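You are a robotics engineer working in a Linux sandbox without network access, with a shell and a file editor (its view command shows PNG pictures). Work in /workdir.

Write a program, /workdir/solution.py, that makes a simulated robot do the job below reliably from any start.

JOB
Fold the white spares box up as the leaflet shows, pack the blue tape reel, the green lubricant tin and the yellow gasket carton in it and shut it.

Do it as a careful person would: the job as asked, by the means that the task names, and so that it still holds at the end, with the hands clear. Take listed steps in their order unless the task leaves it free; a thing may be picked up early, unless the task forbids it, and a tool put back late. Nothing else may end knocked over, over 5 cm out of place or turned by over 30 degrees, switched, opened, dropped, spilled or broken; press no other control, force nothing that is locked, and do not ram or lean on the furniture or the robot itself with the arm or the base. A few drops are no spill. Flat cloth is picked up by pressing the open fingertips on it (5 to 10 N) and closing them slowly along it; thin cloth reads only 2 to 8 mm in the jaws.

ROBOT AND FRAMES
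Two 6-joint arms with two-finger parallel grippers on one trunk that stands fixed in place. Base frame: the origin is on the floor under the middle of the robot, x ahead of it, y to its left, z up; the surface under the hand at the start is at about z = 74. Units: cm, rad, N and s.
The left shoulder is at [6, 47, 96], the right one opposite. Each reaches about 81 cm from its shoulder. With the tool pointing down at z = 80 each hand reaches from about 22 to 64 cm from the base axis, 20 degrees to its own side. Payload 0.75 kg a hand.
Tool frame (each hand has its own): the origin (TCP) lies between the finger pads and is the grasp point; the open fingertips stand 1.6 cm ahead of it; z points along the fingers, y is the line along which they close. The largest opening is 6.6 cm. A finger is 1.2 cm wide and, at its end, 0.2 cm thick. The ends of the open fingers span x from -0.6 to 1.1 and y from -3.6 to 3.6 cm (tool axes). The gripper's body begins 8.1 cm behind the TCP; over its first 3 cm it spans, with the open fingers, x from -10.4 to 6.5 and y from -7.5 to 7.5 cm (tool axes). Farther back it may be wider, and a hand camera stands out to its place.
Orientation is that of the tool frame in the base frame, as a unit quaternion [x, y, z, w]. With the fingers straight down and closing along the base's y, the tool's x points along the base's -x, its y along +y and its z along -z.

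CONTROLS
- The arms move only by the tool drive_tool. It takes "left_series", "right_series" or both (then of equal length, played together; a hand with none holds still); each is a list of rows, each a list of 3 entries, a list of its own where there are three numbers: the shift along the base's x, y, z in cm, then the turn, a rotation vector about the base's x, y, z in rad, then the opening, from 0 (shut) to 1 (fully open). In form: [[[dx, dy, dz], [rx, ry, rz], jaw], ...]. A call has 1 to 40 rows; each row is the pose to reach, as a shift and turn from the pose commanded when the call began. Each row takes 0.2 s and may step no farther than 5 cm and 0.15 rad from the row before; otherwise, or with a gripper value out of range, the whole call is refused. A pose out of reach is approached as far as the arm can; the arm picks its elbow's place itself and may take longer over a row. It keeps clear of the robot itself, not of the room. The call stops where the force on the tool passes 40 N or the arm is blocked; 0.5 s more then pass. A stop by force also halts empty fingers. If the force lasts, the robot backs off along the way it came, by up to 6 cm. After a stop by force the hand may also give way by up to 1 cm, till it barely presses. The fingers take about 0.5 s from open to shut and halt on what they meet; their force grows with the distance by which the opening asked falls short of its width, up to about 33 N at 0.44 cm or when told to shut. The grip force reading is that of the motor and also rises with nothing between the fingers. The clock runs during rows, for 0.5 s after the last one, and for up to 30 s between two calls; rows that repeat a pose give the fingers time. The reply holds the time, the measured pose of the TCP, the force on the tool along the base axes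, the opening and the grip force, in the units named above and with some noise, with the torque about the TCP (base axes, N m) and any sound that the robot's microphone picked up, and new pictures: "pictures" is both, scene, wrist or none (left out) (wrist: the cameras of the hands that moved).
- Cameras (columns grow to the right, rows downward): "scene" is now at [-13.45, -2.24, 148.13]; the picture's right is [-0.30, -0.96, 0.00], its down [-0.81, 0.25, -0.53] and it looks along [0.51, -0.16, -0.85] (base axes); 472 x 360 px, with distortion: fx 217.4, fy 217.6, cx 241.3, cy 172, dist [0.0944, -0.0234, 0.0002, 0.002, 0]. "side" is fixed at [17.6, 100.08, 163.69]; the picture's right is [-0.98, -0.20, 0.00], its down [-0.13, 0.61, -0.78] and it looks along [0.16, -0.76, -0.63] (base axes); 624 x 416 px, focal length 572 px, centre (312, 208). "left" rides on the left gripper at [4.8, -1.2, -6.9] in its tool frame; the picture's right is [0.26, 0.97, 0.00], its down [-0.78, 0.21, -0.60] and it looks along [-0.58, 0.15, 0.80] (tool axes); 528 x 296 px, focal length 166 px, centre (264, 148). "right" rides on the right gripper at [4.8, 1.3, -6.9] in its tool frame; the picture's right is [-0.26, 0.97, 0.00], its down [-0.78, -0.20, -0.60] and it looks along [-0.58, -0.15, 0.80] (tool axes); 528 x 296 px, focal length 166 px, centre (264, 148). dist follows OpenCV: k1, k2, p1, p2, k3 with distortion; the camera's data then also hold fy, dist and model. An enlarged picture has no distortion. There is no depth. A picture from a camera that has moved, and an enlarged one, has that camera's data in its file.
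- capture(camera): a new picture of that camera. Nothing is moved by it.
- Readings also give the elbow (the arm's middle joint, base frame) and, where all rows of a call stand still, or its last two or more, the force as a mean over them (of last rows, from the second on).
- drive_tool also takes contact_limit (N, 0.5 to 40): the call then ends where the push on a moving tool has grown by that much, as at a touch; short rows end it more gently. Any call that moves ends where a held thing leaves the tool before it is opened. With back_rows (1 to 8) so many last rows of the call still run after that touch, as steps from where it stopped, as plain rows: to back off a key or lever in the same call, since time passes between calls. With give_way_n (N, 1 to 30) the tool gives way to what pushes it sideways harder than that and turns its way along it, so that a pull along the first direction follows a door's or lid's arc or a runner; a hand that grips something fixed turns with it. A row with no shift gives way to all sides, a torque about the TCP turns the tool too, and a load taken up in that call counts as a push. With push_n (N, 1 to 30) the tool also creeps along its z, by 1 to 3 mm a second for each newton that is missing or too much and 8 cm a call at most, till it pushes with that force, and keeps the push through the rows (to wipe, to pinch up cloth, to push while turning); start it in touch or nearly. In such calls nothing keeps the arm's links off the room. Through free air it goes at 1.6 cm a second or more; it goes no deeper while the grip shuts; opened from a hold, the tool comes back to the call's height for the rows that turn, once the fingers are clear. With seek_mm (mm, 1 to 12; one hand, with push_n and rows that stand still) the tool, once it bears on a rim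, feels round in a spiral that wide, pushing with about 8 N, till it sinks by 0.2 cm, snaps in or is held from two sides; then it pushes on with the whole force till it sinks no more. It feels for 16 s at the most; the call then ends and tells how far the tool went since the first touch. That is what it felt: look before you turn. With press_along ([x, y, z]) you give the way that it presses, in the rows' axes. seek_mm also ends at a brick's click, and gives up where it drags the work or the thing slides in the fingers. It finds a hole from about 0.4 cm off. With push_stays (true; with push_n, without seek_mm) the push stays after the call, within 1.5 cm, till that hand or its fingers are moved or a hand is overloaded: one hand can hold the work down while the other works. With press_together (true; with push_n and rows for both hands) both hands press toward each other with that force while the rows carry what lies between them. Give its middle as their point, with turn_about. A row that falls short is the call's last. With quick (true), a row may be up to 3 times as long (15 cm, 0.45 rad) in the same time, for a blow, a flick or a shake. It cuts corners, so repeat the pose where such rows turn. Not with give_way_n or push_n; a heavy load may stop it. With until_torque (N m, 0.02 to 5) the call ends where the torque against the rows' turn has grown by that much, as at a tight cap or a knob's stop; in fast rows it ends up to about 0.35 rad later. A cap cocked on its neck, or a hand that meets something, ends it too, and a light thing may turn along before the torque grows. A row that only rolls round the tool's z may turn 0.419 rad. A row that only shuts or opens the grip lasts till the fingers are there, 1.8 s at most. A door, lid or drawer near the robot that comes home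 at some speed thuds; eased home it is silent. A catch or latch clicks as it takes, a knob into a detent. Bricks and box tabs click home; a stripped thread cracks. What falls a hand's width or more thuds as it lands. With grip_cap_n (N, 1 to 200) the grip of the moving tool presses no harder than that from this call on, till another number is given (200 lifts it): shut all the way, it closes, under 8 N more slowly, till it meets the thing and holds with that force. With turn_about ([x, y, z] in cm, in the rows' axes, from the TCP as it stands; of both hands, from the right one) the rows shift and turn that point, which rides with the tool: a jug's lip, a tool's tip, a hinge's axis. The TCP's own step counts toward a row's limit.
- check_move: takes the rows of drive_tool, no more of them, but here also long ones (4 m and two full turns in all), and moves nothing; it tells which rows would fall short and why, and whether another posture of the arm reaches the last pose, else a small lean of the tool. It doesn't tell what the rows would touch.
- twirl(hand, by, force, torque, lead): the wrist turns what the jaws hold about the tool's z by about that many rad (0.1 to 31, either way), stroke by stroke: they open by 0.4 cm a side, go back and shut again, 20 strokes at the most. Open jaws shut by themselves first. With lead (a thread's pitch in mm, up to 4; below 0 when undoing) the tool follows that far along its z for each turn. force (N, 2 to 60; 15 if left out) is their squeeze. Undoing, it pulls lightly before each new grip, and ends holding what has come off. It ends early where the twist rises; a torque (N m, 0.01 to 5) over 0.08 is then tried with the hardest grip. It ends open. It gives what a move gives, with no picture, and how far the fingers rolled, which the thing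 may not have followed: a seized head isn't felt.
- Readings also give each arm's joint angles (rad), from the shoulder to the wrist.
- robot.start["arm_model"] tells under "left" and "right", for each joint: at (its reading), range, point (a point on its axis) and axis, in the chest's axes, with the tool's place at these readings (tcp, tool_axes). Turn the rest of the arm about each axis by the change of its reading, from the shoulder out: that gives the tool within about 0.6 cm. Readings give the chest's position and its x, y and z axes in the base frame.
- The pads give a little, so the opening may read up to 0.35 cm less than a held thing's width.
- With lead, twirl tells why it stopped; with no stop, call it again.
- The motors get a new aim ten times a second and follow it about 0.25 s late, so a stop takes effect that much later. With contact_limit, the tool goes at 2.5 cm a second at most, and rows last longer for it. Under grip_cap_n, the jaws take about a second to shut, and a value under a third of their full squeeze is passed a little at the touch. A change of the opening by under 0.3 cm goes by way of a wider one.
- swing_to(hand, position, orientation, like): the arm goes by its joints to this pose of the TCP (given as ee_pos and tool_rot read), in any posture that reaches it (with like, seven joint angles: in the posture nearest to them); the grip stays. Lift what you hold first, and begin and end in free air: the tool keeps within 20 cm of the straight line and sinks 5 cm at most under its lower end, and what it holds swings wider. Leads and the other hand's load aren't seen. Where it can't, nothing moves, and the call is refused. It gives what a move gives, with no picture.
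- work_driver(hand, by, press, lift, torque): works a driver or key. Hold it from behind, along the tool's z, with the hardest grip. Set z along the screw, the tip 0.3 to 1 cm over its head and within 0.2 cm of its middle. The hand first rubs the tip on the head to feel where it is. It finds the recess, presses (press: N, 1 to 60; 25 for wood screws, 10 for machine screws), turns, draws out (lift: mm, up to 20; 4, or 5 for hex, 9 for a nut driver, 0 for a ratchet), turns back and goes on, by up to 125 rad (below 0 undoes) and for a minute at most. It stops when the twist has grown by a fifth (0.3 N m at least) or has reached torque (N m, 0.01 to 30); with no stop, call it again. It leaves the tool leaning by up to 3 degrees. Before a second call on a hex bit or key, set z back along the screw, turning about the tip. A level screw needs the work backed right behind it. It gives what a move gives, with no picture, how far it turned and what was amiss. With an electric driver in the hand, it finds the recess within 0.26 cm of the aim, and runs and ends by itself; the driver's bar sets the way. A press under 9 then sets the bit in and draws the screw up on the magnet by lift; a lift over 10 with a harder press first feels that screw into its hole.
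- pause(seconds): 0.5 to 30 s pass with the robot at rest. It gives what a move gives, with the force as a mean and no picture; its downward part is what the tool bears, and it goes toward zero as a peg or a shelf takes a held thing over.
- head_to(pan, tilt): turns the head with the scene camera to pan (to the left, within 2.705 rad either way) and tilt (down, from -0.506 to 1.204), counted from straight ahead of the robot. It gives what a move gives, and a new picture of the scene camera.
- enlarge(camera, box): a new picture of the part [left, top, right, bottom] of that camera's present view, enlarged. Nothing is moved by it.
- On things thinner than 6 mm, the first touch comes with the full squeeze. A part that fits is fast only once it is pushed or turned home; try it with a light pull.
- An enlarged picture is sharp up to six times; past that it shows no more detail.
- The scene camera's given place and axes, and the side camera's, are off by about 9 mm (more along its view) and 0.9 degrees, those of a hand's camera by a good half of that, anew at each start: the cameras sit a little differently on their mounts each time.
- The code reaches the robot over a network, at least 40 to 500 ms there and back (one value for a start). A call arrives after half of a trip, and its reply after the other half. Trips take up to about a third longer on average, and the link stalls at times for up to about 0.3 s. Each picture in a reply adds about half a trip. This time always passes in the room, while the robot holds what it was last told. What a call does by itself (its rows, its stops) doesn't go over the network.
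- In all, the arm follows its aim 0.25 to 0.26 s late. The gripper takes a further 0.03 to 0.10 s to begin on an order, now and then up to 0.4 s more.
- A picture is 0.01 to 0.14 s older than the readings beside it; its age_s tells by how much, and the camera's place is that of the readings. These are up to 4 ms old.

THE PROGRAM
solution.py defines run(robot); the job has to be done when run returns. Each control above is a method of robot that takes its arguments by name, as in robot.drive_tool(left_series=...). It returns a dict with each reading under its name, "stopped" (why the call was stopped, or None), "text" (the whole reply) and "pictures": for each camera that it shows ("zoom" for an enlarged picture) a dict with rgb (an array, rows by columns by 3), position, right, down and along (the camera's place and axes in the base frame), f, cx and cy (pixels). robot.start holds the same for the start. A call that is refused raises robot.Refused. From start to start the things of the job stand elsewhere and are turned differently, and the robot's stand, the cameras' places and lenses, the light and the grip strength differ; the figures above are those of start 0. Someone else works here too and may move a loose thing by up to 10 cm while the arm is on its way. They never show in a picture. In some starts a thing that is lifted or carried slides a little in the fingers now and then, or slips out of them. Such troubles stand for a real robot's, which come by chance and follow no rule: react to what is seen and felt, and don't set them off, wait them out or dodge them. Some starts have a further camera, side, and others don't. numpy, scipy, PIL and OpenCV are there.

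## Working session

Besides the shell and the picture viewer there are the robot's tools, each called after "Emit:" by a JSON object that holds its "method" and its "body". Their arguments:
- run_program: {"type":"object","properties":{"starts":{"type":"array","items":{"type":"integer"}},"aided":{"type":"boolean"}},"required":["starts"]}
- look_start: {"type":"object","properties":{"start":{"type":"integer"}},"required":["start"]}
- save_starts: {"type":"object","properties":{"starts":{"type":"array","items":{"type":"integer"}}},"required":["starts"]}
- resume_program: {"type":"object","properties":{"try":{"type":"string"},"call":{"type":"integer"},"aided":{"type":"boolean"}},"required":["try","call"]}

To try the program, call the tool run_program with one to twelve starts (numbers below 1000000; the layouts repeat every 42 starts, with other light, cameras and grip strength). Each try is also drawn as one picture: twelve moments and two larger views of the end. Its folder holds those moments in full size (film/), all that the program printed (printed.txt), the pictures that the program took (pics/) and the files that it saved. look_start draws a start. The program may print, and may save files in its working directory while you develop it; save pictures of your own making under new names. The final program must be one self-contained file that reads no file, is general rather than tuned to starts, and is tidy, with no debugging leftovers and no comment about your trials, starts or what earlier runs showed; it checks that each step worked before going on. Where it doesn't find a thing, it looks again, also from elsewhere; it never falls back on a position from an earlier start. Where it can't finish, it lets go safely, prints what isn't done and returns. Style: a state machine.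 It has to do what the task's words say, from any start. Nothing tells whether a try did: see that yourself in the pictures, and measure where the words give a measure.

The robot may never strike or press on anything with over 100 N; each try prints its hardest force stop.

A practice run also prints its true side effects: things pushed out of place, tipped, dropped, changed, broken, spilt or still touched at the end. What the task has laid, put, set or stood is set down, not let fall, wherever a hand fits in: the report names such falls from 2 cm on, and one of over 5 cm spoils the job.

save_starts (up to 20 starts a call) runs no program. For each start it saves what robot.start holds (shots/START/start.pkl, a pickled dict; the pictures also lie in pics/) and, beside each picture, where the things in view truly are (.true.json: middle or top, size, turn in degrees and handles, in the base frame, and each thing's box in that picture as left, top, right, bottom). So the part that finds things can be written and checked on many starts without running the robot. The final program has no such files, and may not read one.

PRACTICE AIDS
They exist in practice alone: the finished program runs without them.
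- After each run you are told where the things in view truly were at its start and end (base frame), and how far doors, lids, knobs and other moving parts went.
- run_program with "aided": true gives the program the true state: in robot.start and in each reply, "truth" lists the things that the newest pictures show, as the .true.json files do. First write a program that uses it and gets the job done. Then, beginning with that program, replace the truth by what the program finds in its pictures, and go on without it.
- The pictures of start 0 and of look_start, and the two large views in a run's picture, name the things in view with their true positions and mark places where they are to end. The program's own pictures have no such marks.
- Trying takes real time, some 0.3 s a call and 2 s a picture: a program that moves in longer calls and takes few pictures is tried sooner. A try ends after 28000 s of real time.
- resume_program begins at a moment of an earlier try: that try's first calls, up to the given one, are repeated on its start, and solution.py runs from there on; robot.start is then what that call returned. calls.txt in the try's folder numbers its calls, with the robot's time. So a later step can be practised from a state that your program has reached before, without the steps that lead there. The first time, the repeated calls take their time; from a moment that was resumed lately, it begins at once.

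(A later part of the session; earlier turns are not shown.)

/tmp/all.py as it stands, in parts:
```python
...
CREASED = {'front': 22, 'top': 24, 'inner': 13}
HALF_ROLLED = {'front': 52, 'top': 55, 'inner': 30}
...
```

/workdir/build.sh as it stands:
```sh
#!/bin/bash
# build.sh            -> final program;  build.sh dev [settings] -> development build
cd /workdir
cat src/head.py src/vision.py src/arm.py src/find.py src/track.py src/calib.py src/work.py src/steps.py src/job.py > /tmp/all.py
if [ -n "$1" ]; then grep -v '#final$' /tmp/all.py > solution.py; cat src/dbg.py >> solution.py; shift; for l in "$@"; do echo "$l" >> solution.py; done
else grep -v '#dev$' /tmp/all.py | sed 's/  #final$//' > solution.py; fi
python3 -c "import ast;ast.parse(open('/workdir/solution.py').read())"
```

View /tmp/m.png

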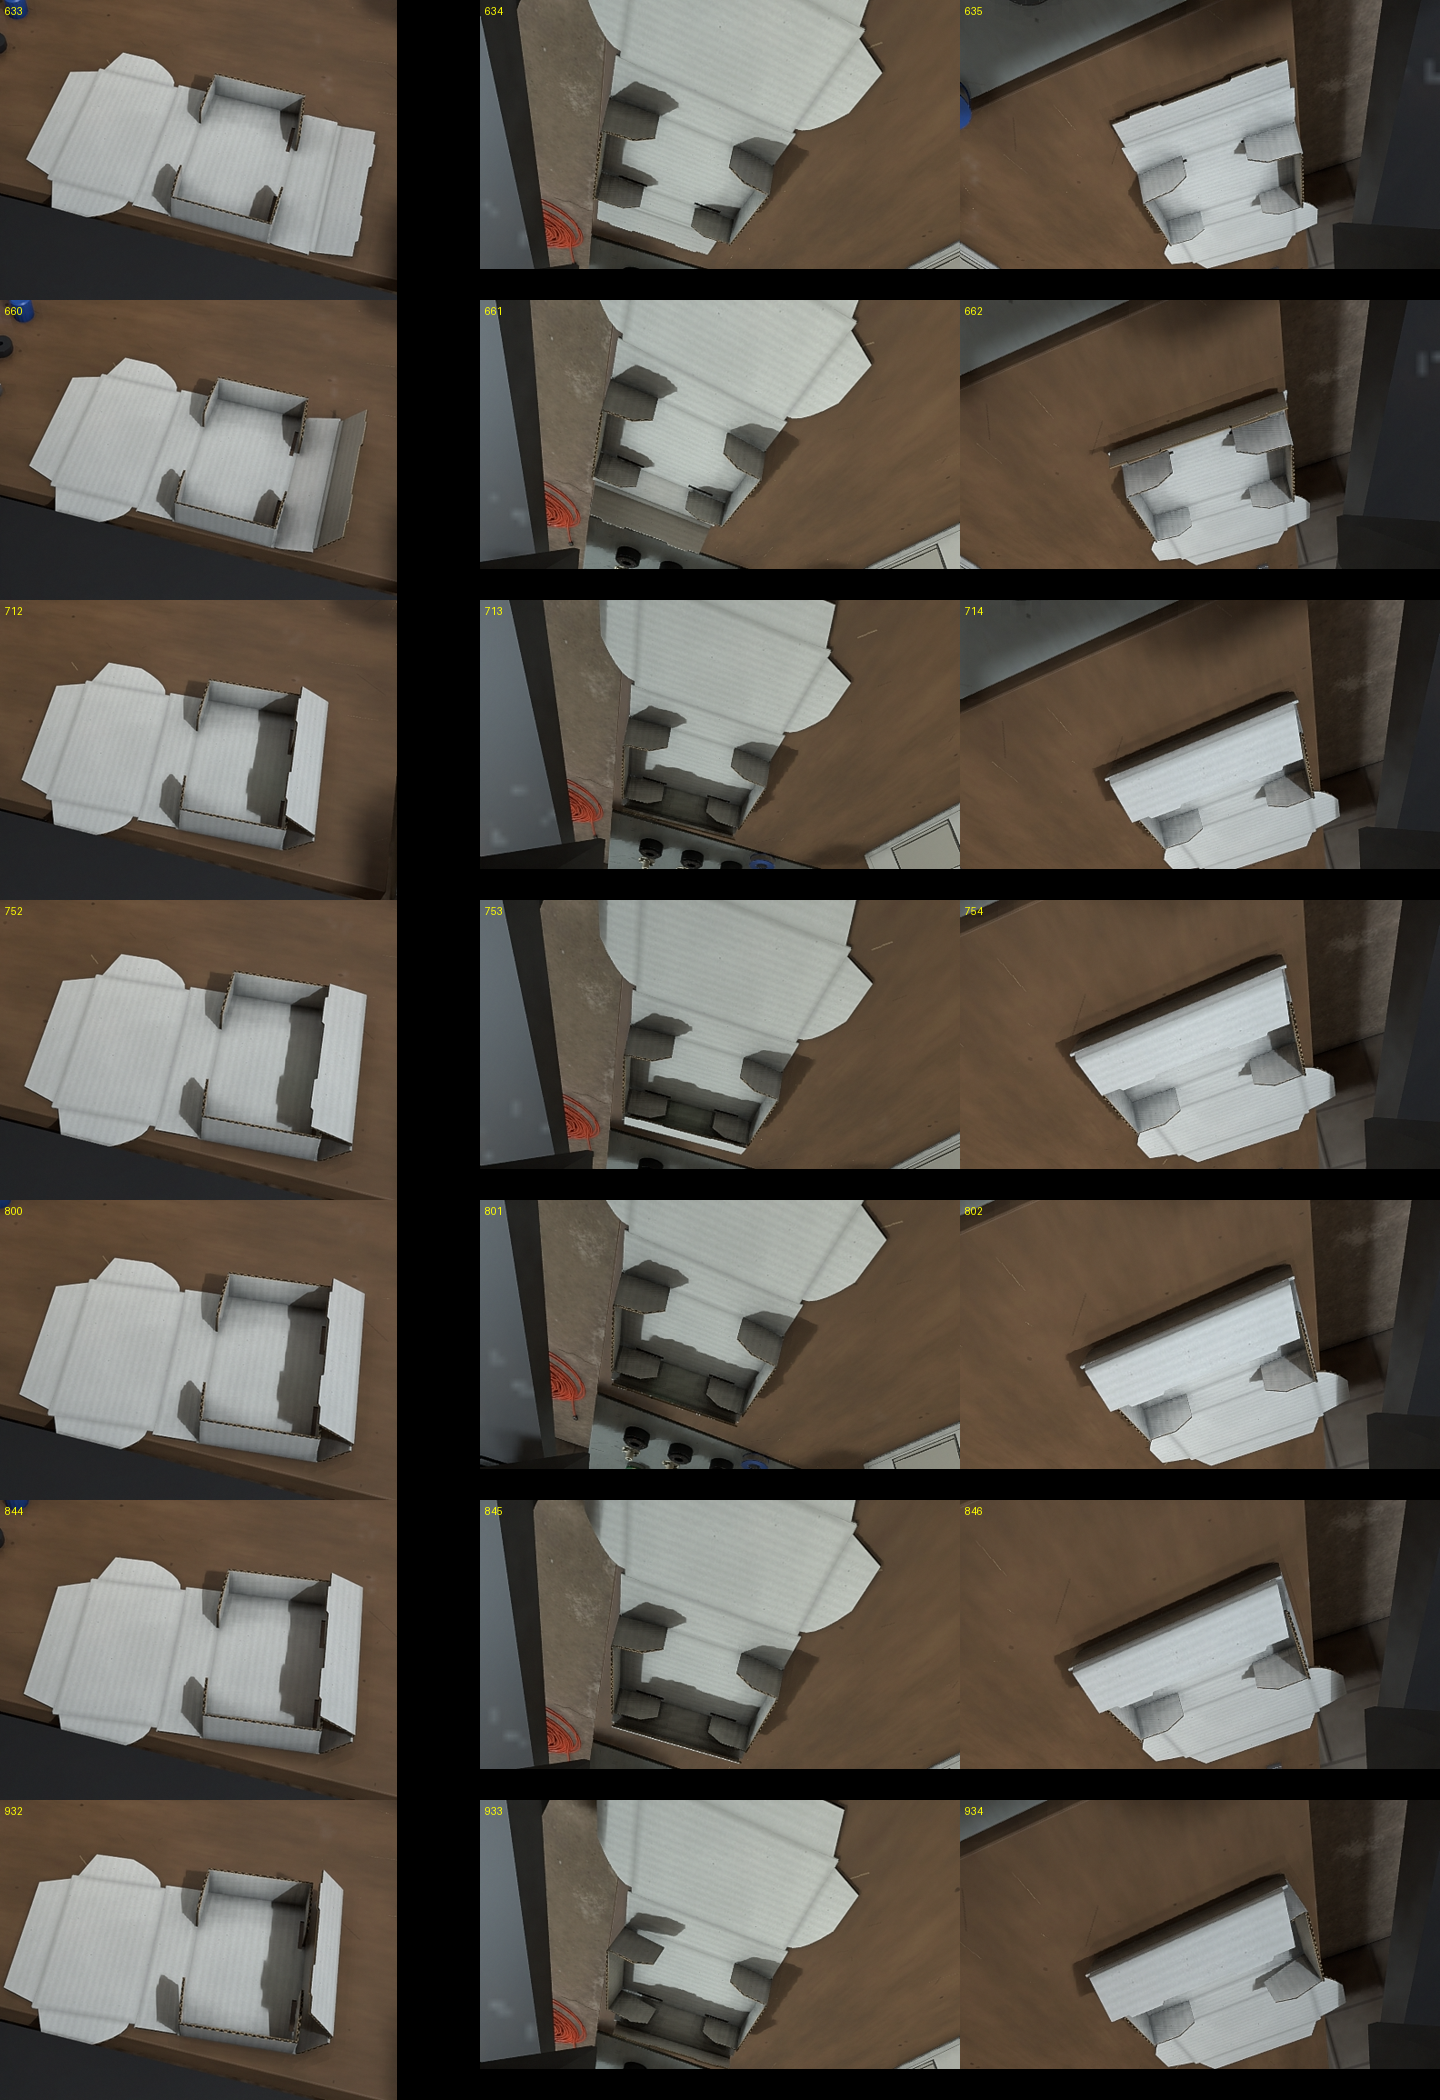

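```bash
cd /workdir; cmp solution.py /tmp/final_106.py && echo same; diff -r src /tmp/src_106 && echo src same; cat src/work.py; sed -n 1,57p src/head.py
```

```text
same
src same


# ---------------------------------------------------------------- working at the box
TOO_DEAR = 25.0      # what a move may cost in awkward postures and tight gaps


def straddle(out, tilt, side, sway=0, swing=0):
    """Tool axes with the finger on this side of the tool toward `out`, and higher than the other by the tilt.

    The hand sways about the line of the tips and swings about the upright (degrees)."""
    t, s, w = np.radians([tilt, sway, swing])
    y = out * np.cos(t) + UP * np.sin(t)
    z = turn(y * s) @ (out * np.sin(t) - UP * np.cos(t))
    return turn(UP * w) @ np.c_[np.cross(side * y, z), side * y, z]


def finger_at(point, R, finger, width=OPENING):
    """The pose in which the fingertip on this side is at the point."""
    return point - finger * width / 2 * R[:, 1], R


def back_off(pose, by):
    return pose[0] - by * pose[1][:, 2], pose[1]


def raised(pose, by):
    return pose[0] + by * UP, pose[1]


def lifted(posture, by):
    """The posture with the hand about so many cm higher, by the shoulder alone."""
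    return posture - by * np.array([0, 0.02, 0, 0, 0, 0])


class Bench:
    """The robot together with what it knows of the box. Places are in the box frame unless named otherwise."""

    def __init__(self, robot):
        self.robot = robot
        self.rig = Rig(robot)
        self.left, self.right = (self.rig.arms[h] for h in HANDS)
        self.box = self.cal = self.clutter = self.scene = None
        self.things, self.views, self.attempts, self.too_dear = things(), {}, Counter(), TOO_DEAR
        self.chance = np.random.default_rng(0)
        self.outcomes, self.fixed, self.stale = [], {}, False      # what the last step may have done to the creases; those that are fast

    def rest(self, arm):
        """The posture in which an arm is out of the way and its camera looks at the work place from the side."""
        side = 1 if arm is self.left else -1
        return arm.posture(np.array([32, 2 + 36 * side, 105.0]), axes(lean(39, [0.1, -side]), [-0.1, side, 0]))

    def park(self, *arms):
        for arm in arms or (self.left, self.right):
            if np.abs(arm.goal - self.rest(arm)).max() > 0.15:
                self.travel(arm, self.rest(arm), OPENING)

    def capture(self, arm):
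        return self.robot.capture(camera=arm.hand)['pictures'][arm.hand]

    def enlarge(self, points, margin=10, camera='scene'):
        px, size = self.views[camera].project(points), np.array(self.views[camera].rgb.shape[1::-1])
        low = np.clip(px.min(0) - margin, 0, size - 30)
        high = np.clip(px.max(0) + margin, low + 30, size)
        return self.robot.enlarge(camera=camera, box=[int(v) for v in (*low, *high)])['pictures']['zoom']

    def sights(self, points, margin, arms):
        """Close views of these points from the head and from the hands at rest."""
        views = [self.cal.scene_view(self.enlarge(points, margin))]
        for arm in arms:
            if arm.hand not in self.views:
                self.views[arm.hand] = arm.view(self.capture(arm))
            views.append(arm.view(self.enlarge(points, margin, arm.hand), slack=(1.0, 0.03)))
        return [Sight(view, self.clutter) for view in views]

    def look(self):
        """Finds the box's place and creases anew; where it is not as expected, it looks again, more widely and for any state."""
        self.park()
        best = (0.45, None, None)
        for margin, within, scattered in ((8, PUSHED, 0), (8, 2, 0), (20, 2, 60), (30, PUSHED, 60), (70, 24, 0)):
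            wide = within > PUSHED
            points = np.vstack([self.box.copy().bend(outcome).outline() for outcome in [{}] + self.outcomes])
            loose = [h for h in HINGES if abs(self.box.angles[h]) > 5 and h not in self.fixed]
            unsure = [h for h in HINGES if any(h in outcome for outcome in self.outcomes)] or loose
            outcomes = (self.outcomes + [{h: self.box.angles[h] for h in loose}] * wide
                        + [{h: self.chance.uniform(*RANGES[h[:4]]) for h in unsure} for _ in range(scattered)])
            sights = self.sights(points, margin, (self.left, self.right) if outcomes else ())
            box, share = track(self.box, sights, outcomes, loose, within)
            print('   track', within, scattered, round(share, 2))  #dev
            if np.linalg.norm(box.origin - self.box.origin) > 5 and not wide:
                self.box = box if share > 0.4 else self.box
            elif share > best[0]:
                best = (share, box, sights[0].view)
            if best[0] > 0.55:
                break
        if best[1] is None:
            raise Failed('the box is not to be made out')
        self.box, self.scene, self.outcomes, self.stale = *best[1:], [], False

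    def calibrate(self):
        """Finds the blank, with the head turned another way at each attempt, and measures the arms and cameras on it."""
        rig, pan = self.rig, (0.25, 0.05, 0.45)[self.attempts['blank'] % 3]
        self.attempts['blank'] += 1
        self.park()
        self.views = {'scene': View(rig.take(self.robot.head_to(pan=pan, tilt=0.95))['pictures']['scene'])}
        self.box = find_blank(self.views['scene'])
        outline = np.c_[SAMPLES[:, 1:3], np.zeros(len(SAMPLES))]
        self.cal = cal = Calibration(rig, self.box, self.enlarge(self.box.world(outline)))
        if not cal.refine([0]):
            raise Failed('the blank is not to be seen')
        for arm in rig.arms.values():
            mounts = []
            for q in cal.postures(arm, 5):
                rig.follow(arm, [q], step=3.5, hold=1, pictures='wrist')
                cal.add(arm, rig.reply['pictures'][arm.hand])
                if len(mounts) < 2:
                    pic = self.robot.enlarge(camera=arm.hand, box=[164, 60, 364, 172])['pictures']['zoom']
                    mount, share = camera_on_fingers(arm, pic)
                    if share > 0.85:
                        mounts.append(mount)
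                        cal.fingers[arm.hand] = np.mean(mounts, 0)
                cal.refine([len(cal.shots) - 1])
            self.park(arm)
        seen = Counter(arm for arm, _, _ in cal.refine())
        print('calibrated', list(seen.values()))  #dev
        if min(seen[self.left], seen[self.right]) < 3:
            raise Failed("the hands' cameras do not make out the blank")

    # -- poses in the box frame
    def pose(self, tip, R=None):
        return self.box.world(tip), None if R is None else self.box.R @ R

    def tip(self, arm, finger=0):
        return self.box.local(arm.finger(finger))

    def other(self, arm):
        return self.right if arm is self.left else self.left

    def gap(self, points, but=None):
        """How far points of the base frame are from the clutter and from the things that lie outside the box."""
        if self.clutter is None:
            return np.full(len(points), np.inf)
        others = [thing for thing in self.things if thing is not but and thing.place is not None and not thing.inside]
        return np.min([thing.gap(points) for thing in others + [self.clutter]], 0)

    def card_cost(self, *boxes):
        """What it costs to have the box lie like this, near the clutter or the robot's stand."""
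        points = np.vstack([box.outline() for box in boxes])
        stand = np.maximum(points[:, 0] - STAND_EDGE + 2.0, TABLE + 3.0 - points[:, 2])
        return np.exp((1.2 - min(self.gap(points).min(), stand.min())) / 0.6)

    def hand_cost(self, poses, card, shape=HAND):
        """What it costs to have the hand in these poses, near the table, the stand, the clutter or the card's points."""
        poses = [self.pose(*pose) for pose in poses]
        around = self.gap(np.vstack([tip + shape @ R.T for tip, R in poses])).min()
        return np.exp((1.0 - min(around + 0.3, *(min(clearance(*pose), block_gap(card, pose)) for pose in poses))) / 0.35)

    def arm_cost(self, arm, poses):
        """How badly the arm would do with these poses, and its postures in them."""
        path = [arm.posture(*self.pose(*poses[0]))]
        for pose in poses[1:]:
            path.append(None if path[-1] is None else arm.solve(*self.pose(*pose), path[-1]))
        if path[-1] is None:
            return np.inf, None
        q = np.array(path)
        margins = np.abs(arm.limits - q[..., None]).min(2) / [0.05, 0.06, 0.1, 0.2, 0.1, 0.3]
        costs = (3 * np.exp(-margins).sum(1) + np.exp((0.65 - q[:, 2]) / 0.15) + np.exp((0.3 - np.abs(q[:, 4])) / 0.1)
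                 + (q[:, 3] / 2) ** 2)
        return costs.max() + 0.5 * np.abs(np.diff(q[:, 3])).sum(), q

    def rank(self, options, card, count=1, shape=HAND):
        """The cheapest of the options (cost, arm, poses, choice), each as (cost, arm, poses, choice, postures)."""
        options = sorted(((cost + self.hand_cost(poses, card, shape), *rest, poses, choice) for cost, *rest, poses, choice in options),
                         key=lambda o: o[0])
        best = []
        for cost, arm, poses, choice in options:
            if cost > (best[-1][0] if len(best) == count else self.too_dear):
                break
            more, path = self.arm_cost(arm, poses)
            if cost + more < self.too_dear:
                best = sorted(best + [(cost + more, arm, poses, choice, path)], key=lambda o: o[0])[:count]
        return best

    def arm_gap(self, arm, q, width, other_q, other_width):
        """How far two arms in these postures stay apart."""
        a, b = arm.forward(q), self.other(arm).forward(other_q)
        forearms = [np.linspace(m[2][2], m[2][4], 9) for m in (a, b)]
        return min(hand_gap(a[:2], width, b[:2], other_width), block_gap(forearms[0], b[:2]) - 4, block_gap(forearms[1], a[:2]) - 4,
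                   np.linalg.norm(forearms[0][:, None] - forearms[1], axis=2).min() - 8)

    def room(self, arm, q, width, card):
        """How far the arm in this posture stays from everything."""
        other, pose = self.other(arm), arm.forward(q)[:2]
        return min(clearance(*pose), block_gap(card, pose, np.vstack([BLOCKS, finger_blocks(width)])), pose[0][2] - TABLE - 2.5,
                   self.gap(pose[0] + HAND @ pose[1].T).min(), self.arm_gap(arm, q, width, other.q, other.width))

    def travel(self, arm, q, width=None):
        """Goes by the joints to a posture in free air, by way of higher ones if need be."""
        width = arm.jaw * OPENING if width is None else width
        card = self.box.outline() if self.box else np.zeros((1, 3))
        wide = max(width, arm.width)

        ways = [[q]] + [[lifted(arm.goal, by), lifted(q, by), q] for by in (5, 10, 18)]
        ways += [[lifted(arm.goal, by), self.rest(arm), lifted(q, by), q] for by in (0, 10)]
        needed = min(1.5, self.room(arm, q, wide, card) - 0.3, self.room(arm, arm.goal, wide, card) - 0.3)
        best = (-np.inf, None)
        for way in ways:
            stops = [arm.goal] + way
            room = min(self.room(arm, p, wide, card) for a, b in zip(stops, stops[1:])
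                       for p in np.linspace(a, b, int(np.abs(b - a).max() / 0.1) + 2))
            best = max(best, (room, way), key=lambda b: b[0])
            if room >= needed:
                break
        if best[0] < 0.8: print('   travel via', len(best[1]), round(best[0], 1), round(needed, 1))  #dev
        stopped = self.rig.follow(arm, best[1], step=3.5, width=width, push=np.zeros(3), hold=1)
        self.rig.anchor(arm)
        if stopped:
            raise Failed(f'the {arm.hand} hand met something on its way')

    def go(self, arm, *poses, **options):
        return self.rig.move(arm, *[self.pose(*pose) for pose in poses], **options)

    def trace(self, arm, poses, widths=None, pushes=None, **options):
        """Goes through poses that lie close together, each with its opening and push."""
        path = [arm.goal]
        for pose in poses:
            path.append(self.rig.line(arm, [self.pose(*pose)], path[-1])[-1])
        return self.rig.follow(arm, path[1:], width=widths, push=None if pushes is None else pushes @ self.box.R.T, **options)

    def together(self, *moves):
        """Takes each (arm, pose, push) a short way at the same time."""
        return self.rig.play({arm: self.rig.rows(arm, self.rig.line(arm, [self.pose(*pose)]), arm.jaw * OPENING, self.box.R @ push, 0.5)
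                              for arm, pose, push in moves})

    def bear(self, arm, force, finger=0, **options):
        return self.rig.bear(arm, self.box.R @ np.array(force, float), finger, **options)

    def let_set(self, seconds=4):
        """Holds a fold still, so that the crease takes its set."""
        self.rig.take(self.robot.pause(seconds=seconds))

    def leave(self, arm, by=6.0):
        """Draws the hand back along its fingers and up; where the wrist allows no more, the shoulder lifts it."""
        self.rig.anchor(arm)
        path, back = [arm.goal], -arm.R[:, 2]
        with suppress(Failed):
            for place in np.linspace(0.5 * (UP + back), by * (0.6 * UP + 0.7 * back), 5):
                path += self.rig.line(arm, [(arm.tip + place, None)], path[-1])
        short = (arm.tip + by * (0.6 * UP + 0.7 * back) - arm.forward(path[-1])[0])[2]
        self.rig.follow(arm, path[1:] + [lifted(path[-1], short)], step=2, push=np.zeros(3))
"""Folds the white spares box, packs the reel, the tin and the carton in it and shuts it.

A state machine (Job, STATES and run, at the end) follows the leaflet. After each step a model of the card is fitted to
new pictures, and a state is left only when its creases are seen to be folded.
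Units: cm and N; degrees for creases and for a hand's slant, else rad.
"""
import re
from collections import Counter
from contextlib import suppress
from copy import copy
from functools import cache, partial
from itertools import product

import cv2
import numpy as np
from scipy.spatial import cKDTree
from scipy.spatial.transform import Rotation as Rot

TABLE = 74.0
HANDS = ('left', 'right')
TIP = np.array([0.3, 0.0, 1.6])      # the middle of the fingertips, from the TCP in tool axes
OPENING = 6.6
U, V, UP = np.eye(3)


class Failed(Exception):
    """A step that could not be done."""


class NoWay(Failed):
    """A step for which no way was found."""


def turn(rotvec):
    return cv2.Rodrigues(np.array(rotvec, float))[0]


def rotvec(R):
    return Rot.from_matrix(R).as_rotvec()


def unit(v):
    v = np.array(v, float)
    return v / np.linalg.norm(v)


def axes(z, x):
    """The tool's axes with the fingers along z and the hand camera's side toward x."""
    z = unit(z)
    x = unit(np.array(x, float) - z * np.dot(x, z))
    return np.c_[x, np.cross(z, x), z]


def lean(degrees, toward):
    """The direction that leans so far from straight down toward a level direction."""
    t = np.radians(degrees)
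    return np.r_[unit(toward[:2]) * np.sin(t), -np.cos(t)]
```

```bash
cd /workdir; ./build.sh dev "VISION=True" "
_n=Counter()
def STOP(s,state):
    global QUIET
    QUIET=state not in('front','crease'); _n[state]+=1
    return _n['front']>4 or state=='back'
"; tail -8 solution.py; cat src/arm.py | sed -n 95,236p
```

```text
VISION=True

_n=Counter()
def STOP(s,state):
    global QUIET
    QUIET=state not in('front','crease'); _n[state]+=1
    return _n['front']>4 or state=='back'

    def posture(self, tip, R):
        """Joint angles for this pose with the elbow up and the forearm rolled least, or None."""
        wrist = tip - R[:, 2] * np.linalg.norm(self.p0 - self.points[4]) - self.points[1]
        if np.linalg.norm(wrist) > 60.0:
            return None
        was = self.points[4] - self.points[1]
        seed = np.array([0, 0.6, 1.3, 0, 1.0, 0])
        seed[0] = self.home[0] + self.axes[0, 2] * (np.arctan2(wrist[1], wrist[0]) - np.arctan2(was[1], was[0]))
        S, dirs = self.forward(seed)[1::2]
        x = S.T @ R[:, 0]
        seed[5] = np.clip(np.arctan2(x[1], x[0]) * np.sign(dirs[5] @ S[:, 2]), -2.9, 2.9)
        return self.solve(tip, R, seed)

    def finger(self, side):
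        """The tip of the finger on the tool's +y (1) or -y (-1) side."""
        return self.tip + side * self.width / 2 * self.R[:, 1]

    def view(self, pic, q=None, slack=(0.12, 0.005)):
        """The hand camera's picture, placed where the camera truly is."""
        q = self.q if q is None else q
        tip, R = self.forward(q)[:2]
        read_tip, read_R = self.forward(q - self.offsets)[:2]
        view = View(pic, slack, tip)
        mount = turn(self.mount[3:])
        view.R = R @ mount @ read_R.T @ view.R
        view.eye = tip + R @ (self.mount[:3] + mount @ read_R.T @ (view.eye - read_tip))
        return view


class Rig:
    """Both arms. Moves are given as true joint angles."""

    def __init__(self, robot):
        self.robot = robot
        self.arms = {hand: Arm(robot.start, hand) for hand in HANDS}
        self.reply, self.clicks = robot.start, 0

    def take(self, reply):
        self.reply = reply
        self.clicks += sum(line.count('click') for line in reply.get('text', '').splitlines() if line.startswith('heard'))
        for arm in self.arms.values():
            arm.read(reply)
        return reply

    def play(self, series, **options):
        """Plays {arm: [(joint angles to command, jaw), ...]}; returns why it was stopped, or None."""
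        count = max(len(rows) for rows in series.values())
        series = {arm: (rows + rows[-1:] * count)[:count] for arm, rows in series.items()}
        for _ in range(count // 40 + 6):
            for arm, rows in series.items():
                tip0, R0 = arm.forward(arm.sent)[:2]
                out = []
                for q, jaw in rows[:40]:
                    tip, R = arm.forward(q)[:2]
                    shift = tip - tip0 - (R - R0) @ TIP
                    out.append([shift.tolist(), rotvec(R @ R0.T).tolist(), float(np.clip(jaw, 0, 1))])
                options[arm.hand + '_series'] = out
                arm.sent, arm.jaw = q.copy(), jaw
            stopped = self.take(self.robot.drive_tool(**options))['stopped']
            slipped = re.search(r'row (\d+).*left the tool', stopped or '')
            if stopped and not slipped:
                break
            for arm, rows in series.items():
                series[arm] = rows[max(int(slipped[1]), 1) - 1 if slipped else 40:]
                if slipped or 'approached as far' in self.reply['text']:
                    arm.sent = arm.command(arm.q, arm.width, pushing=not slipped)
                    series[arm][:0] = [(q, jaw) for first, jaw in series[arm][:1] for q in np.linspace(arm.sent, first, 5)[1:-1]]
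            if not any(series.values()):
                return None
        for arm in self.arms.values():
            if arm in series or 'force' in stopped:
                arm.restart()
        return stopped

    def rows(self, arm, path, widths, pushes, step, hold=0):
        """Rows (joint angles to command, jaw) through true postures, none much longer than `step`."""
        def split(q0, q1, size):
            (p0, R0), (p1, R1) = arm.forward(q0)[:2], arm.forward(q1)[:2]
            n = int(np.ceil(max(np.linalg.norm(p1 - p0) / size, np.linalg.norm(rotvec(R1 @ R0.T)) / min(0.11, 0.06 * size),
                                np.abs(q1 - q0).max() / min(0.1, 0.06 * size), 1)))
            return [q0 + (q1 - q0) * i / n for i in range(1, n + 1)]

        rows = [(arm.sent, arm.jaw)]
        for waypoint, width, arm.push in zip(path, np.broadcast_to(widths, len(path)), np.broadcast_to(pushes, (len(path), 3))):
            commands, was = [rows[-1][0]], rows[-1][1] * OPENING
            for q in split(arm.goal, waypoint, step):
                arm.advance(q)
                commands += split(commands[-1], arm.command(q, width or arm.width), step + 0.5)
            stages = max(1, int(abs(width - was) / 0.5))      # the jaw is quicker than the arm, so it follows in stages
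            shares = np.floor(np.linspace(0, stages, len(commands))[1:]) / stages
            rows += [(c, (was + share * (width - was)) / OPENING) for c, share in zip(commands[1:], shares)]
        return rows[1:] + rows[-1:] * hold

    def line(self, arm, poses, seed=None):
        """True joint angles along straight lines through these (tip, R); R may be None to keep it."""
        q = arm.goal if seed is None else seed
        out = []
        for tip, R in poses:
            p0, R0 = arm.forward(q)[:2]
            R = R0 if R is None else R
            spin = rotvec(R @ R0.T)
            n = int(np.ceil(max(np.linalg.norm(tip - p0) / 2.0, np.linalg.norm(spin) / 0.1, 1)))
            for i in range(1, n + 1):
                goal = (p0 + (tip - p0) * i / n, turn(spin * i / n) @ R0, q)
                q = arm.solve(*goal)
                q = arm.strain(*goal) if q is None else q
                if q is None:
                    raise Failed(f'the {arm.hand} hand cannot reach {np.round(tip, 1)}')
                out.append(q)
        return out

    def follow(self, arm, path, step=1.0, width=None, push=None, hold=0, **options):
        """Goes through true joint angles; the opening to ask and the push are one for all or one for each."""
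        rows = self.rows(arm, path, arm.jaw * OPENING if width is None else width, arm.push if push is None else push, step, hold)
        return self.play({arm: rows}, **options)

    def move(self, arm, *poses, **options):
        return self.follow(arm, self.line(arm, poses), **options)

    def anchor(self, arm):
        """Takes the measured posture for the goal of the command that stands."""
        arm.goal = arm.q.copy()
        arm.sent = arm.command(arm.q, arm.width)

    def settle(self, arm, within=0.12, tries=3):
        """Leads the command on till the fingertips are at their goal."""
        goal = arm.goal
        tip, R = arm.forward(goal)[:2]
        for _ in range(tries):
            if max(np.linalg.norm(tip - arm.tip), 8 * np.linalg.norm(rotvec(R @ arm.R.T))) < within:
                break
            self.anchor(arm)
            self.follow(arm, [goal])

    def grip(self, arm, width, hold=1, **options):
        return self.follow(arm, [arm.goal], width=width, hold=hold, **options)

    def bear(self, arm, force, finger=0, **options):
        """Lets the fingertips, or the one on this side, push with this force where they are."""
        arm.trail = np.clip(arm.trail + arm.torques(arm.goal, force - arm.push, np.zeros(3)) / STIFFNESS / FRICTION, -1, 1)
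        arm.push, arm.pushing = np.array(force, float), finger
        return self.follow(arm, [arm.goal], **options)
```

Emit:
{"method": "run_program", "body": {"starts": [151], "aided": true}}

```text
start 151: the program ran to its end; ended at 1525 s after 650 calls; force stops 0; side effects: none; picture: runs/099_start151/film.png
truly, at the start (base frame, cm): white spares box middle [36.2, 18.1, 74.1], turned -112.0 degrees; blue tape reel middle [44.2, -8.9, 74.8], turned -171.0 degrees; white spares box inside top [36.3, 18.1, 74.3], turned -112.0 degrees; green lubricant tin middle [33.4, -4.2, 74.9], turned -162.0 degrees; yellow gasket carton middle [55.0, -3.4, 74.9], turned 163.0 degrees; white spares box front wall middle [28.7, 21.1, 74.1], turned to -0.0 degrees (shut 90.0, open 0.0); white spares box right side middle [32.0, 7.6, 74.1], turned to 0.0 degrees (shut 90.0, open 0.0); white spares box wall top middle [26.3, 22.0, 74.1], turned to -0.0 degrees (shut 90.0, open 0.0); white spares box right front ear middle [24.3, 10.7, 74.1], turned to -0.0 degrees (shut 90.0, open 0.0); white spares box inner wall middle [24.1, 22.9, 74.1], turned to -0.0 degrees (shut 90.0, open 0.0); white spares box back wall middle [43.7, 15.2, 74.1], turned to -0.0 degrees (shut 90.0, open 0.0); white spares box right back ear middle [39.5, 4.7, 74.1], turned to 0.0 degrees (shut 90.0, open 0.0); black diffuser middle [32.3, -24.2, 75.2], turned -90.0 degrees; white spares box left side middle [40.3, 28.7, 74.1], turned to 0.0 degrees (shut 90.0, open 0.0); white spares box left front ear middle [32.6, 31.7, 74.1], turned to -0.0 degrees (shut 90.0, open 0.0); black diffuser middle [41.1, -24.2, 75.2], turned -90.0 degrees
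truly, at the end (base frame, cm): white spares box middle [33.6, 7.9, 74.1], turned 0.0 degrees; blue tape reel middle [54.2, -17.8, 74.8], turned 176.0 degrees; white spares box inside top [33.6, 8.1, 74.3], turned 0.0 degrees; green lubricant tin middle [37.7, -40.2, 74.9], turned -167.0 degrees; yellow gasket carton middle [61.5, -40.4, 74.9], turned 74.0 degrees; clamp bridge middle [30.3, 45.0, 74.7], turned 0.0 degrees; clamp bridge middle [35.8, 45.0, 74.7], turned 0.0 degrees; cream impeller middle [32.3, -33.0, 75.0], turned -90.0 degrees; white spares box lid flap middle [33.5, 30.6, 74.2], turned to -0.0 degrees (shut 90.0, open 0.0); black diffuser middle [32.3, -24.2, 75.2], turned -90.0 degrees; black thumb knob middle [42.8, 41.8, 74.9], turned -90.0 degrees; cream impeller middle [41.1, -33.0, 75.0], turned -73.0 degrees; black diffuser middle [41.1, -24.2, 75.2], turned -90.0 degrees; black thumb knob middle [42.8, 48.2, 74.9], turned -90.0 degrees; white spares box lid middle [33.6, 23.5, 74.2], turned to -0.1 degrees (shut 90.0, open 0.0); blue valve cap middle [50.0, 41.8, 75.7], turned -90.0 degrees
truly, parts that move: white spares box front wall turns from 90 (shut) to 0 (open) degrees: -0 at the start, -0.2 to 90.6 on the way, 89.4 at the end; white spares box right side turns from 90 (shut) to 0 (open) degrees: 0 at the start, 0 to 158.7 on the way, 91.7 at the end; white spares box wall top turns from 90 (shut) to 0 (open) degrees: -0 at the start, -0.1 to 97.9 on the way, 79.3 at the end; white spares box right front ear turns from 90 (shut) to 0 (open) degrees: -0 at the start, -72.5 to 155.8 on the way, 89.6 at the end; white spares box inner wall turns from 90 (shut) to 0 (open) degrees: -0 at the start, -0 to 110.7 on the way, 99.6 at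 the end; white spares box back wall turns from 90 (shut) to 0 (open) degrees: -0 at the start, -0 to 1.1 on the way, 0 at the end; white spares box right back ear turns from 90 (shut) to 0 (open) degrees: 0 at the start, -72.4 to 154.4 on the way, 84.9 at the end; white spares box left side turns from 90 (shut) to 0 (open) degrees: 0 at the start, 0 to 158.4 on the way, 91.6 at the end
back real 1299
```

```bash
cd /workdir; awk '/== crease/{p=1} p' runs/099_start151/log.txt | grep -v price | cut -c1-200 | tail -75; ls runs/099_start151/*.pkl | tail -12
```

```text
== crease call 512 t 1257 real 1038 spot [ 32.8   1.8 -89.1   0. ]
    carry the box left 2.3 [-9.08  2.5   2.19] [-0.03  0.   -1.  ] (array([34.,  5., -0.,  0.]), 0, 0.5)
 l [-9.03  2.61  2.56] goal [-9.08  2.5   2.19] F [1. 1. 4.] w 0.15 ff 32.9
 l [-5.54 -7.72  2.5 ] goal [-5.82 -7.81  2.19] F [-7. -3. 11.] w 0.15 ff 33.1
   track 11 0 0.93
   see 526 ([33.9, 4.2, 74.1], 0.0, 0) 
   VISION err [ 0.1 -0.1  0.3  0. ] {} 0s
== crease call 526 t 1293 real 1073 spot [34.1  4.5  0.3  0. ]
   lift inner right 1.2 [-2.   -8.96  0.28] -1 0
 r [ -1.97 -15.53  -0.04] [-2.03 -9.09  0.3 ] goal [ -2.   -12.24   0.09] F [ 1.  4. 24.] w 6.44 ff 0.0
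 r [ -1.97 -15.53  -0.04] [-2.03 -9.09  0.3 ] goal [ -2.   -12.24   0.09] F [ 1.  4. 24.] w 6.44 ff 0.0
 r [ -1.99 -15.19  -0.01] [-2.04 -9.68  0.26] goal [ -2.   -12.24   0.09] F [-0. -0. 27.] w 5.51 ff 15.9
 r [ -1.99 -15.19   0.33] [-2.07 -9.91  0.25] goal [ -2.04 -12.44   0.28] F [-3. -2. 24.] w 5.28 ff 15.3
 r [ -1.99 -15.11   1.02] [-2.06 -9.91  0.26] goal [ -2.04 -12.27   0.64] F [-3. -6. 26.] w 5.25 ff 13.5
   see 535 ([33.9, 3.8, 74.2], 0.0, 0) top 8 inner 7
 r [ -2.05 -14.76   1.91] [-2.04 -9.85  0.32] goal [ -2.04 -12.14   1.13] F [ -5. -14.  30.] w 5.16 ff 15.6
   see 537 ([33.9, 3.8, 74.2], 0.0, 0) top 13 inner 14
 r [ -2.09 -14.23   2.65] [-2.   -9.98  0.34] goal [ -2.04 -11.9    1.56] F [ -5. -16.  28.] w 4.84 ff 12.5
   see 539 ([34.0, 3.9, 74.2], -1.0, 0) inner 24
   track 11 0 0.88
   see 546 ([34.1, 5.3, 74.2], -1.0, 0) top 0 inner 8
   VISION err [ 0.1 -0.2  0.2  0. ] {} 0s
== crease call 546 t 1336 real 1123 spot [34.3  5.6 -0.4  0. ]
   pair crease the front wall right [3.4 2.4 0.7 2.7] [ 5.5 -1.   0. ] hold [-1.2  -6.38  1.2 ] [ 0.   -0.59 -0.81] 2.8
[-14.1   0.4] [-10.    4.9] [-14.7   0.3] [-5. -5.  1.]   see 558 ([34.1, 5.3, 74.1], -1.0, 0) front 1 top 0 inner 8
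[-14.    0.4] [-8.9  5.3] [-13.5   0.6] [-4. -4.  2.]   see 560 ([34.1, 5.3, 74.1], -1.0, 0) front 4 top 3 inner 11
[-13.3   1.9] [-8.5  6.3] [-13.2   1.7] [ 2. -0. -4.]   see 562 ([34.1, 5.3, 74.1], -1.0, 0) front 9 top 5 inner 14
[-11.8   3.2] [-7.2  7.8] [-11.9   3.1] [-0. -3. -6.]   see 564 ([34.0, 5.3, 74.1], -1.0, 0) front 19 top 8 inner 17
[-10.    4.8] [-6.7  8.2] [-10.1   4.7] [-0. -8. -4.]   see 566 ([34.0, 5.4, 74.1], -1.0, 0) front 41 top 10 inner 16
[-9.1  5.2] [-5.8  8.8] [-9.3  5.2] [ -4. -12.  -2.]   see 568 ([34.0, 5.4, 74.1], 0.0, 0) front 41 top 31 inner 22
[-8.4  5.4] [-5.   8.8] [-8.5  5.4] [ -3. -12.   1.]   see 570 ([34.0, 5.4, 74.1], 0.0, 0) front 41 top 48 inner 22
[-7.5  5.3] [-4.5  8.6] [-8.   5.1] [ -7. -18.   9.]   see 572 ([33.9, 5.5, 74.1], 0.0, 0) front 40 top 60 inner 20
[-11.1   5.3] [-5.8 10.1] [-10.5   5.4] [ 5.  4. -4.]   see 574 ([33.9, 5.5, 74.1], 0.0, 0) front 29 top 36 inner 12
   track 11 0 0.83
   see 582 ([33.8, 5.7, 74.2], 0.0, 0) front 20 top 30 inner 10
   VISION err [ 0.  -0.2  0.5  0. ] {'inner': 7, 'top': -9} 2s
== crease call 582 t 1394 real 1177 spot [33.9  5.9  0.5  0. ]
== front call 582 t 1394 real 1177 spot [33.9  5.9  0.5  0. ]
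   pair roll the front wall right [11.5  5.2  5.3  2. ] [-3 -1  6] hold [0.   3.4  0.43] [-0.29 -0.45 -0.85] 1.0
[-9.1  0.7] [-4.6  5.3] [-9.3  0.7] [-2. -3.  3.]   see 598 ([33.8, 5.7, 74.1], 0.0, 0) front 20 top 30 inner 10
[-8.7  1.9] [-3.9  6.4] [-8.5  1.7] [ 1. -2. -6.]   see 600 ([33.8, 5.7, 74.1], 0.0, 0) front 34 top 30 inner 10
[-7.7  2.9] [-3.3  7. ] [-8.   2.3] [ 0. -4. -8.]   see 602 ([33.8, 5.7, 74.1], 0.0, 0) front 47 top 30 inner 10
[-6.4  3.4] [-1.8  8. ] [-6.5  3.4] [ 0. -5. -6.]   see 604 ([33.8, 5.7, 74.1], 0.0, 0) sideR 88 earFR 88 earFL 89 front 79 top 30 inner 10
[-8.1  2.2] [-3.1  7.5] [-7.7  2.7] [ 0.  0. -0.]   see 606 ([33.8, 5.7, 74.1], 0.0, 0) front 55 top 30 inner 10
[-17.5   3.5] [-12.7   8.6] [-17.3   3.9] [ 3.  4. -3.]   see 608 ([33.7, 5.7, 74.1], 0.0, 0) front 40 top 29 inner 10
[-12.5   5.5] [-12.8   5.4] [-14.8   3.1] [-2. -3.  3.]   see 610 ([33.7, 5.7, 74.1], 0.0, 0) front 40 top 29 inner 10
[-10.1   6.6] [-9.9  6.6] [-11.8   4.3] [-0. -2. -4.]   see 612 ([33.7, 5.7, 74.1], 0.0, 0) front 42 top 29 inner 10
[-8.3  7.4] [-8.1  7.6] [-10.4   4.8] [-3. -5.  3.]   see 614 ([33.7, 5.7, 74.1], 0.0, 0) front 56 top 32 inner 10
[-6.4  7.6] [-6.3  7.7] [-9.   4.4] [-3. -5.  3.]   see 616 ([33.7, 5.7, 74.1], 0.0, 0) front 63 top 41 inner 13
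[-4.7  7.1] [-4.8  7. ] [-7.7  3.6] [-2. -4.  5.]   see 618 ([33.7, 5.7, 74.1], 0.0, 0) front 70 top 51 inner 16
[-3.5  5.7] [-3.6  5.7] [-6.8  2.6] [-3. -4.  6.]   see 620 ([33.7, 5.7, 74.1], 0.0, 0) front 77 top 66 inner 20
[-3.2  4.3] [-3.3  4.3] [-6.6  2.5] [-2. -4.  6.]   see 622 ([33.7, 5.7, 74.1], 0.0, 0) front 78 top 89 inner 22
[-3.1  2.9] [-2.7  3.3] [-6.   2.7] [-3. -5.  8.]   see 624 ([33.7, 5.7, 74.1], 0.0, 0) sideR 92 earFR 94 earFL 94 front 84 top 82 inner 43
   STOP 625 stopped in row 2 (right hand): the held thing left the tool; the commanded pose is now the measured one
   STOP 626 stopped in row 1 (right hand): the held thing left the tool; the commanded pose is now the measured one
   STOP 627 stopped in row 1 (right hand): the held thing left the tool; the commanded pose is now the measured one
   STOP 628 stopped in row 10 (right hand): the held thing left the tool; the commanded pose is now the measured one
[-3.4  2.1] [-3.4  2.2] [-6.1  1.7] [2. 4. 4.]   see 630 ([33.7, 5.6, 74.1], 1.0, 0) earFR 90 earFL 90 front 88 top 98 inner 44
   STOP 634 stopped in row 6 (right hand): the held thing left the tool; the commanded pose is now the measured one
 r [-2.72 -6.07  1.91] [-2.69 -3.36  1.97] goal [-3.   -4.73  1.45] F [-0. -2.  5.] w 2.71 ff 2.0
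 r [-3.1  -6.97  2.2 ] [-3.1  -3.61  1.09] goal [-3.   -5.17  1.79] F [ -4. -12.   3.] w 3.54 ff 2.4
 r [-3.2  -5.56  1.83] [-3.2  -4.23  1.41] goal [-3.   -5.17  1.79] F [-1. -5.  7.] w 1.39 ff 31.7
 r [-3.31 -5.47  1.76] [-3.3  -4.16  1.37] goal [-3.2  -4.9   1.62] F [ 4.  3. 17.] w 1.36 ff 31.0
 r [-3.3  -5.58  1.62] [-3.29 -4.22  1.21] goal [-3.2  -4.9   1.62] F [ 1. -5. 17.] w 1.42 ff 15.3
   SOUND 642 heard: click, click
 r [-3.34 -5.59  1.5 ] [-3.33 -4.19  1.08] goal [-3.2  -4.9   1.62] F [ 0. -5. 15.] w 1.47 ff 10.0
   track 11 0 0.81
   see 650 ([33.6, 7.9, 74.1], 0.0, 0) front 89 top 79 inner 100
   VISION err [ 0.2 -0.1  0.   0. ] {'top': -42, 'earFL': -5, 'earFR': -6} 2s
== front call 650 t 1523 real 1299 spot [33.8  8.3  0.6  0. ]
== back call 650 t 1523 real 1299 spot [33.8  8.3  0.6  0. ]
runs/099_start151/look0339.pkl
runs/099_start151/look0377.pkl
runs/099_start151/look0392.pkl
runs/099_start151/look0418.pkl
runs/099_start151/look0444.pkl
runs/099_start151/look0456.pkl
runs/099_start151/look0481.pkl
runs/099_start151/look0509.pkl
runs/099_start151/look0525.pkl
runs/099_start151/look0543.pkl
runs/099_start151/look0579.pkl
runs/099_start151/look0647.pkl
```

```bash
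cd /workdir; cat > /tmp/hook151.py <<'E'
VISION='rescue'
RESUME=[('099_start151',582,'front')]
_n=Counter()
def STOP(s,state):
    global QUIET
    QUIET=state not in('front','crease'); _n[state]+=1
    return _n['front']>2 or state=='back'
_begin=begin
def begin(robot):
    b,s=_begin(robot); b.outcomes=[CREASED,HALF_ROLLED]; return b,s
E
./build.sh dev "$(cat /tmp/hook151.py)"; ls runs/099_start151/ck05*
```

```text
runs/099_start151/ck0512.pkl
runs/099_start151/ck0526.pkl
runs/099_start151/ck0546.pkl
runs/099_start151/ck0582.pkl
```

Emit:
{"method": "resume_program", "body": {"try": "098_start151", "call": 688, "aided": true}}

```text
start 151: the program ran to its end; ended at 1905 s after 116 calls; force stops 0; side effects: none; picture: runs/100_start151/film.png
truly, at the start (base frame, cm): white spares box middle [36.2, 18.1, 74.1], turned -112.0 degrees; blue tape reel middle [44.2, -8.9, 74.8], turned -171.0 degrees; white spares box inside top [36.3, 18.1, 74.3], turned -112.0 degrees; green lubricant tin middle [33.4, -4.2, 74.9], turned -162.0 degrees; yellow gasket carton middle [55.0, -3.4, 74.9], turned 163.0 degrees; white spares box front wall middle [28.7, 21.1, 74.1], turned to -0.0 degrees (shut 90.0, open 0.0); white spares box right side middle [32.0, 7.6, 74.1], turned to 0.0 degrees (shut 90.0, open 0.0); white spares box wall top middle [26.3, 22.0, 74.1], turned to -0.0 degrees (shut 90.0, open 0.0); white spares box right front ear middle [24.3, 10.7, 74.1], turned to -0.0 degrees (shut 90.0, open 0.0); white spares box inner wall middle [24.1, 22.9, 74.1], turned to -0.0 degrees (shut 90.0, open 0.0); white spares box back wall middle [43.7, 15.2, 74.1], turned to -0.0 degrees (shut 90.0, open 0.0); white spares box right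 back ear middle [39.5, 4.7, 74.1], turned to 0.0 degrees (shut 90.0, open 0.0); black diffuser middle [32.3, -24.2, 75.2], turned -90.0 degrees; white spares box left side middle [40.3, 28.7, 74.1], turned to 0.0 degrees (shut 90.0, open 0.0); white spares box left front ear middle [32.6, 31.7, 74.1], turned to -0.0 degrees (shut 90.0, open 0.0); black diffuser middle [41.1, -24.2, 75.2], turned -90.0 degrees
truly, at the end (base frame, cm): white spares box middle [34.3, 7.4, 74.1], turned 8.0 degrees; blue tape reel middle [54.4, -17.7, 74.8], turned 176.0 degrees; white spares box inside top [34.3, 7.6, 74.3], turned 8.0 degrees; green lubricant tin middle [34.7, -40.2, 74.9], turned -164.0 degrees; yellow gasket carton middle [61.5, -40.7, 74.9], turned 72.0 degrees; clamp bridge middle [30.3, 45.0, 74.7], turned 0.0 degrees; cream impeller middle [32.3, -33.0, 75.0], turned -90.0 degrees; clamp bridge middle [35.8, 45.0, 74.7], turned 0.0 degrees; black diffuser middle [32.3, -24.2, 75.2], turned -90.0 degrees; white spares box lid flap middle [31.3, 29.9, 74.2], turned to -0.0 degrees (shut 90.0, open 0.0); black thumb knob middle [42.8, 41.8, 74.9], turned -90.0 degrees; cream impeller middle [41.1, -33.0, 75.0], turned -73.0 degrees; black diffuser middle [41.1, -24.2, 75.2], turned -90.0 degrees; black thumb knob middle [42.8, 48.2, 74.9], turned -90.0 degrees; blue valve cap middle [50.0, 41.8, 75.7], turned -90.0 degrees; white spares box lid middle [32.2, 22.9, 74.2], turned to -0.1 degrees (shut 90.0, open 0.0)
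truly, parts that move: white spares box front wall turns from 90 (shut) to 0 (open) degrees: -0 at the start, -0.3 to 91.1 on the way, 52 at the end; white spares box right side turns from 90 (shut) to 0 (open) degrees: 0 at the start, 0 to 157.8 on the way, 92 at the end; white spares box wall top turns from 90 (shut) to 0 (open) degrees: -0 at the start, -0.1 to 83 on the way, 23.3 at the end; white spares box right front ear turns from 90 (shut) to 0 (open) degrees: -0 at the start, -69.3 to 157.8 on the way, 89.4 at the end; white spares box inner wall turns from 90 (shut) to 0 (open) degrees: -0 at the start, -0.1 to 121.9 on the way, 72.7 at the end; white spares box back wall turns from 90 (shut) to 0 (open) degrees: -0 at the start, -0.3 to 3.8 on the way, 0.1 at the end; white spares box right back ear turns from 90 (shut) to 0 (open) degrees: 0 at the start, -69.3 to 154.7 on the way, 85.1 at the end; white spares box left side turns from 90 (shut) to 0 (open) degrees: 0 at the start, 0 to 158.9 on the way, 92.1 at the end
front real 223
```

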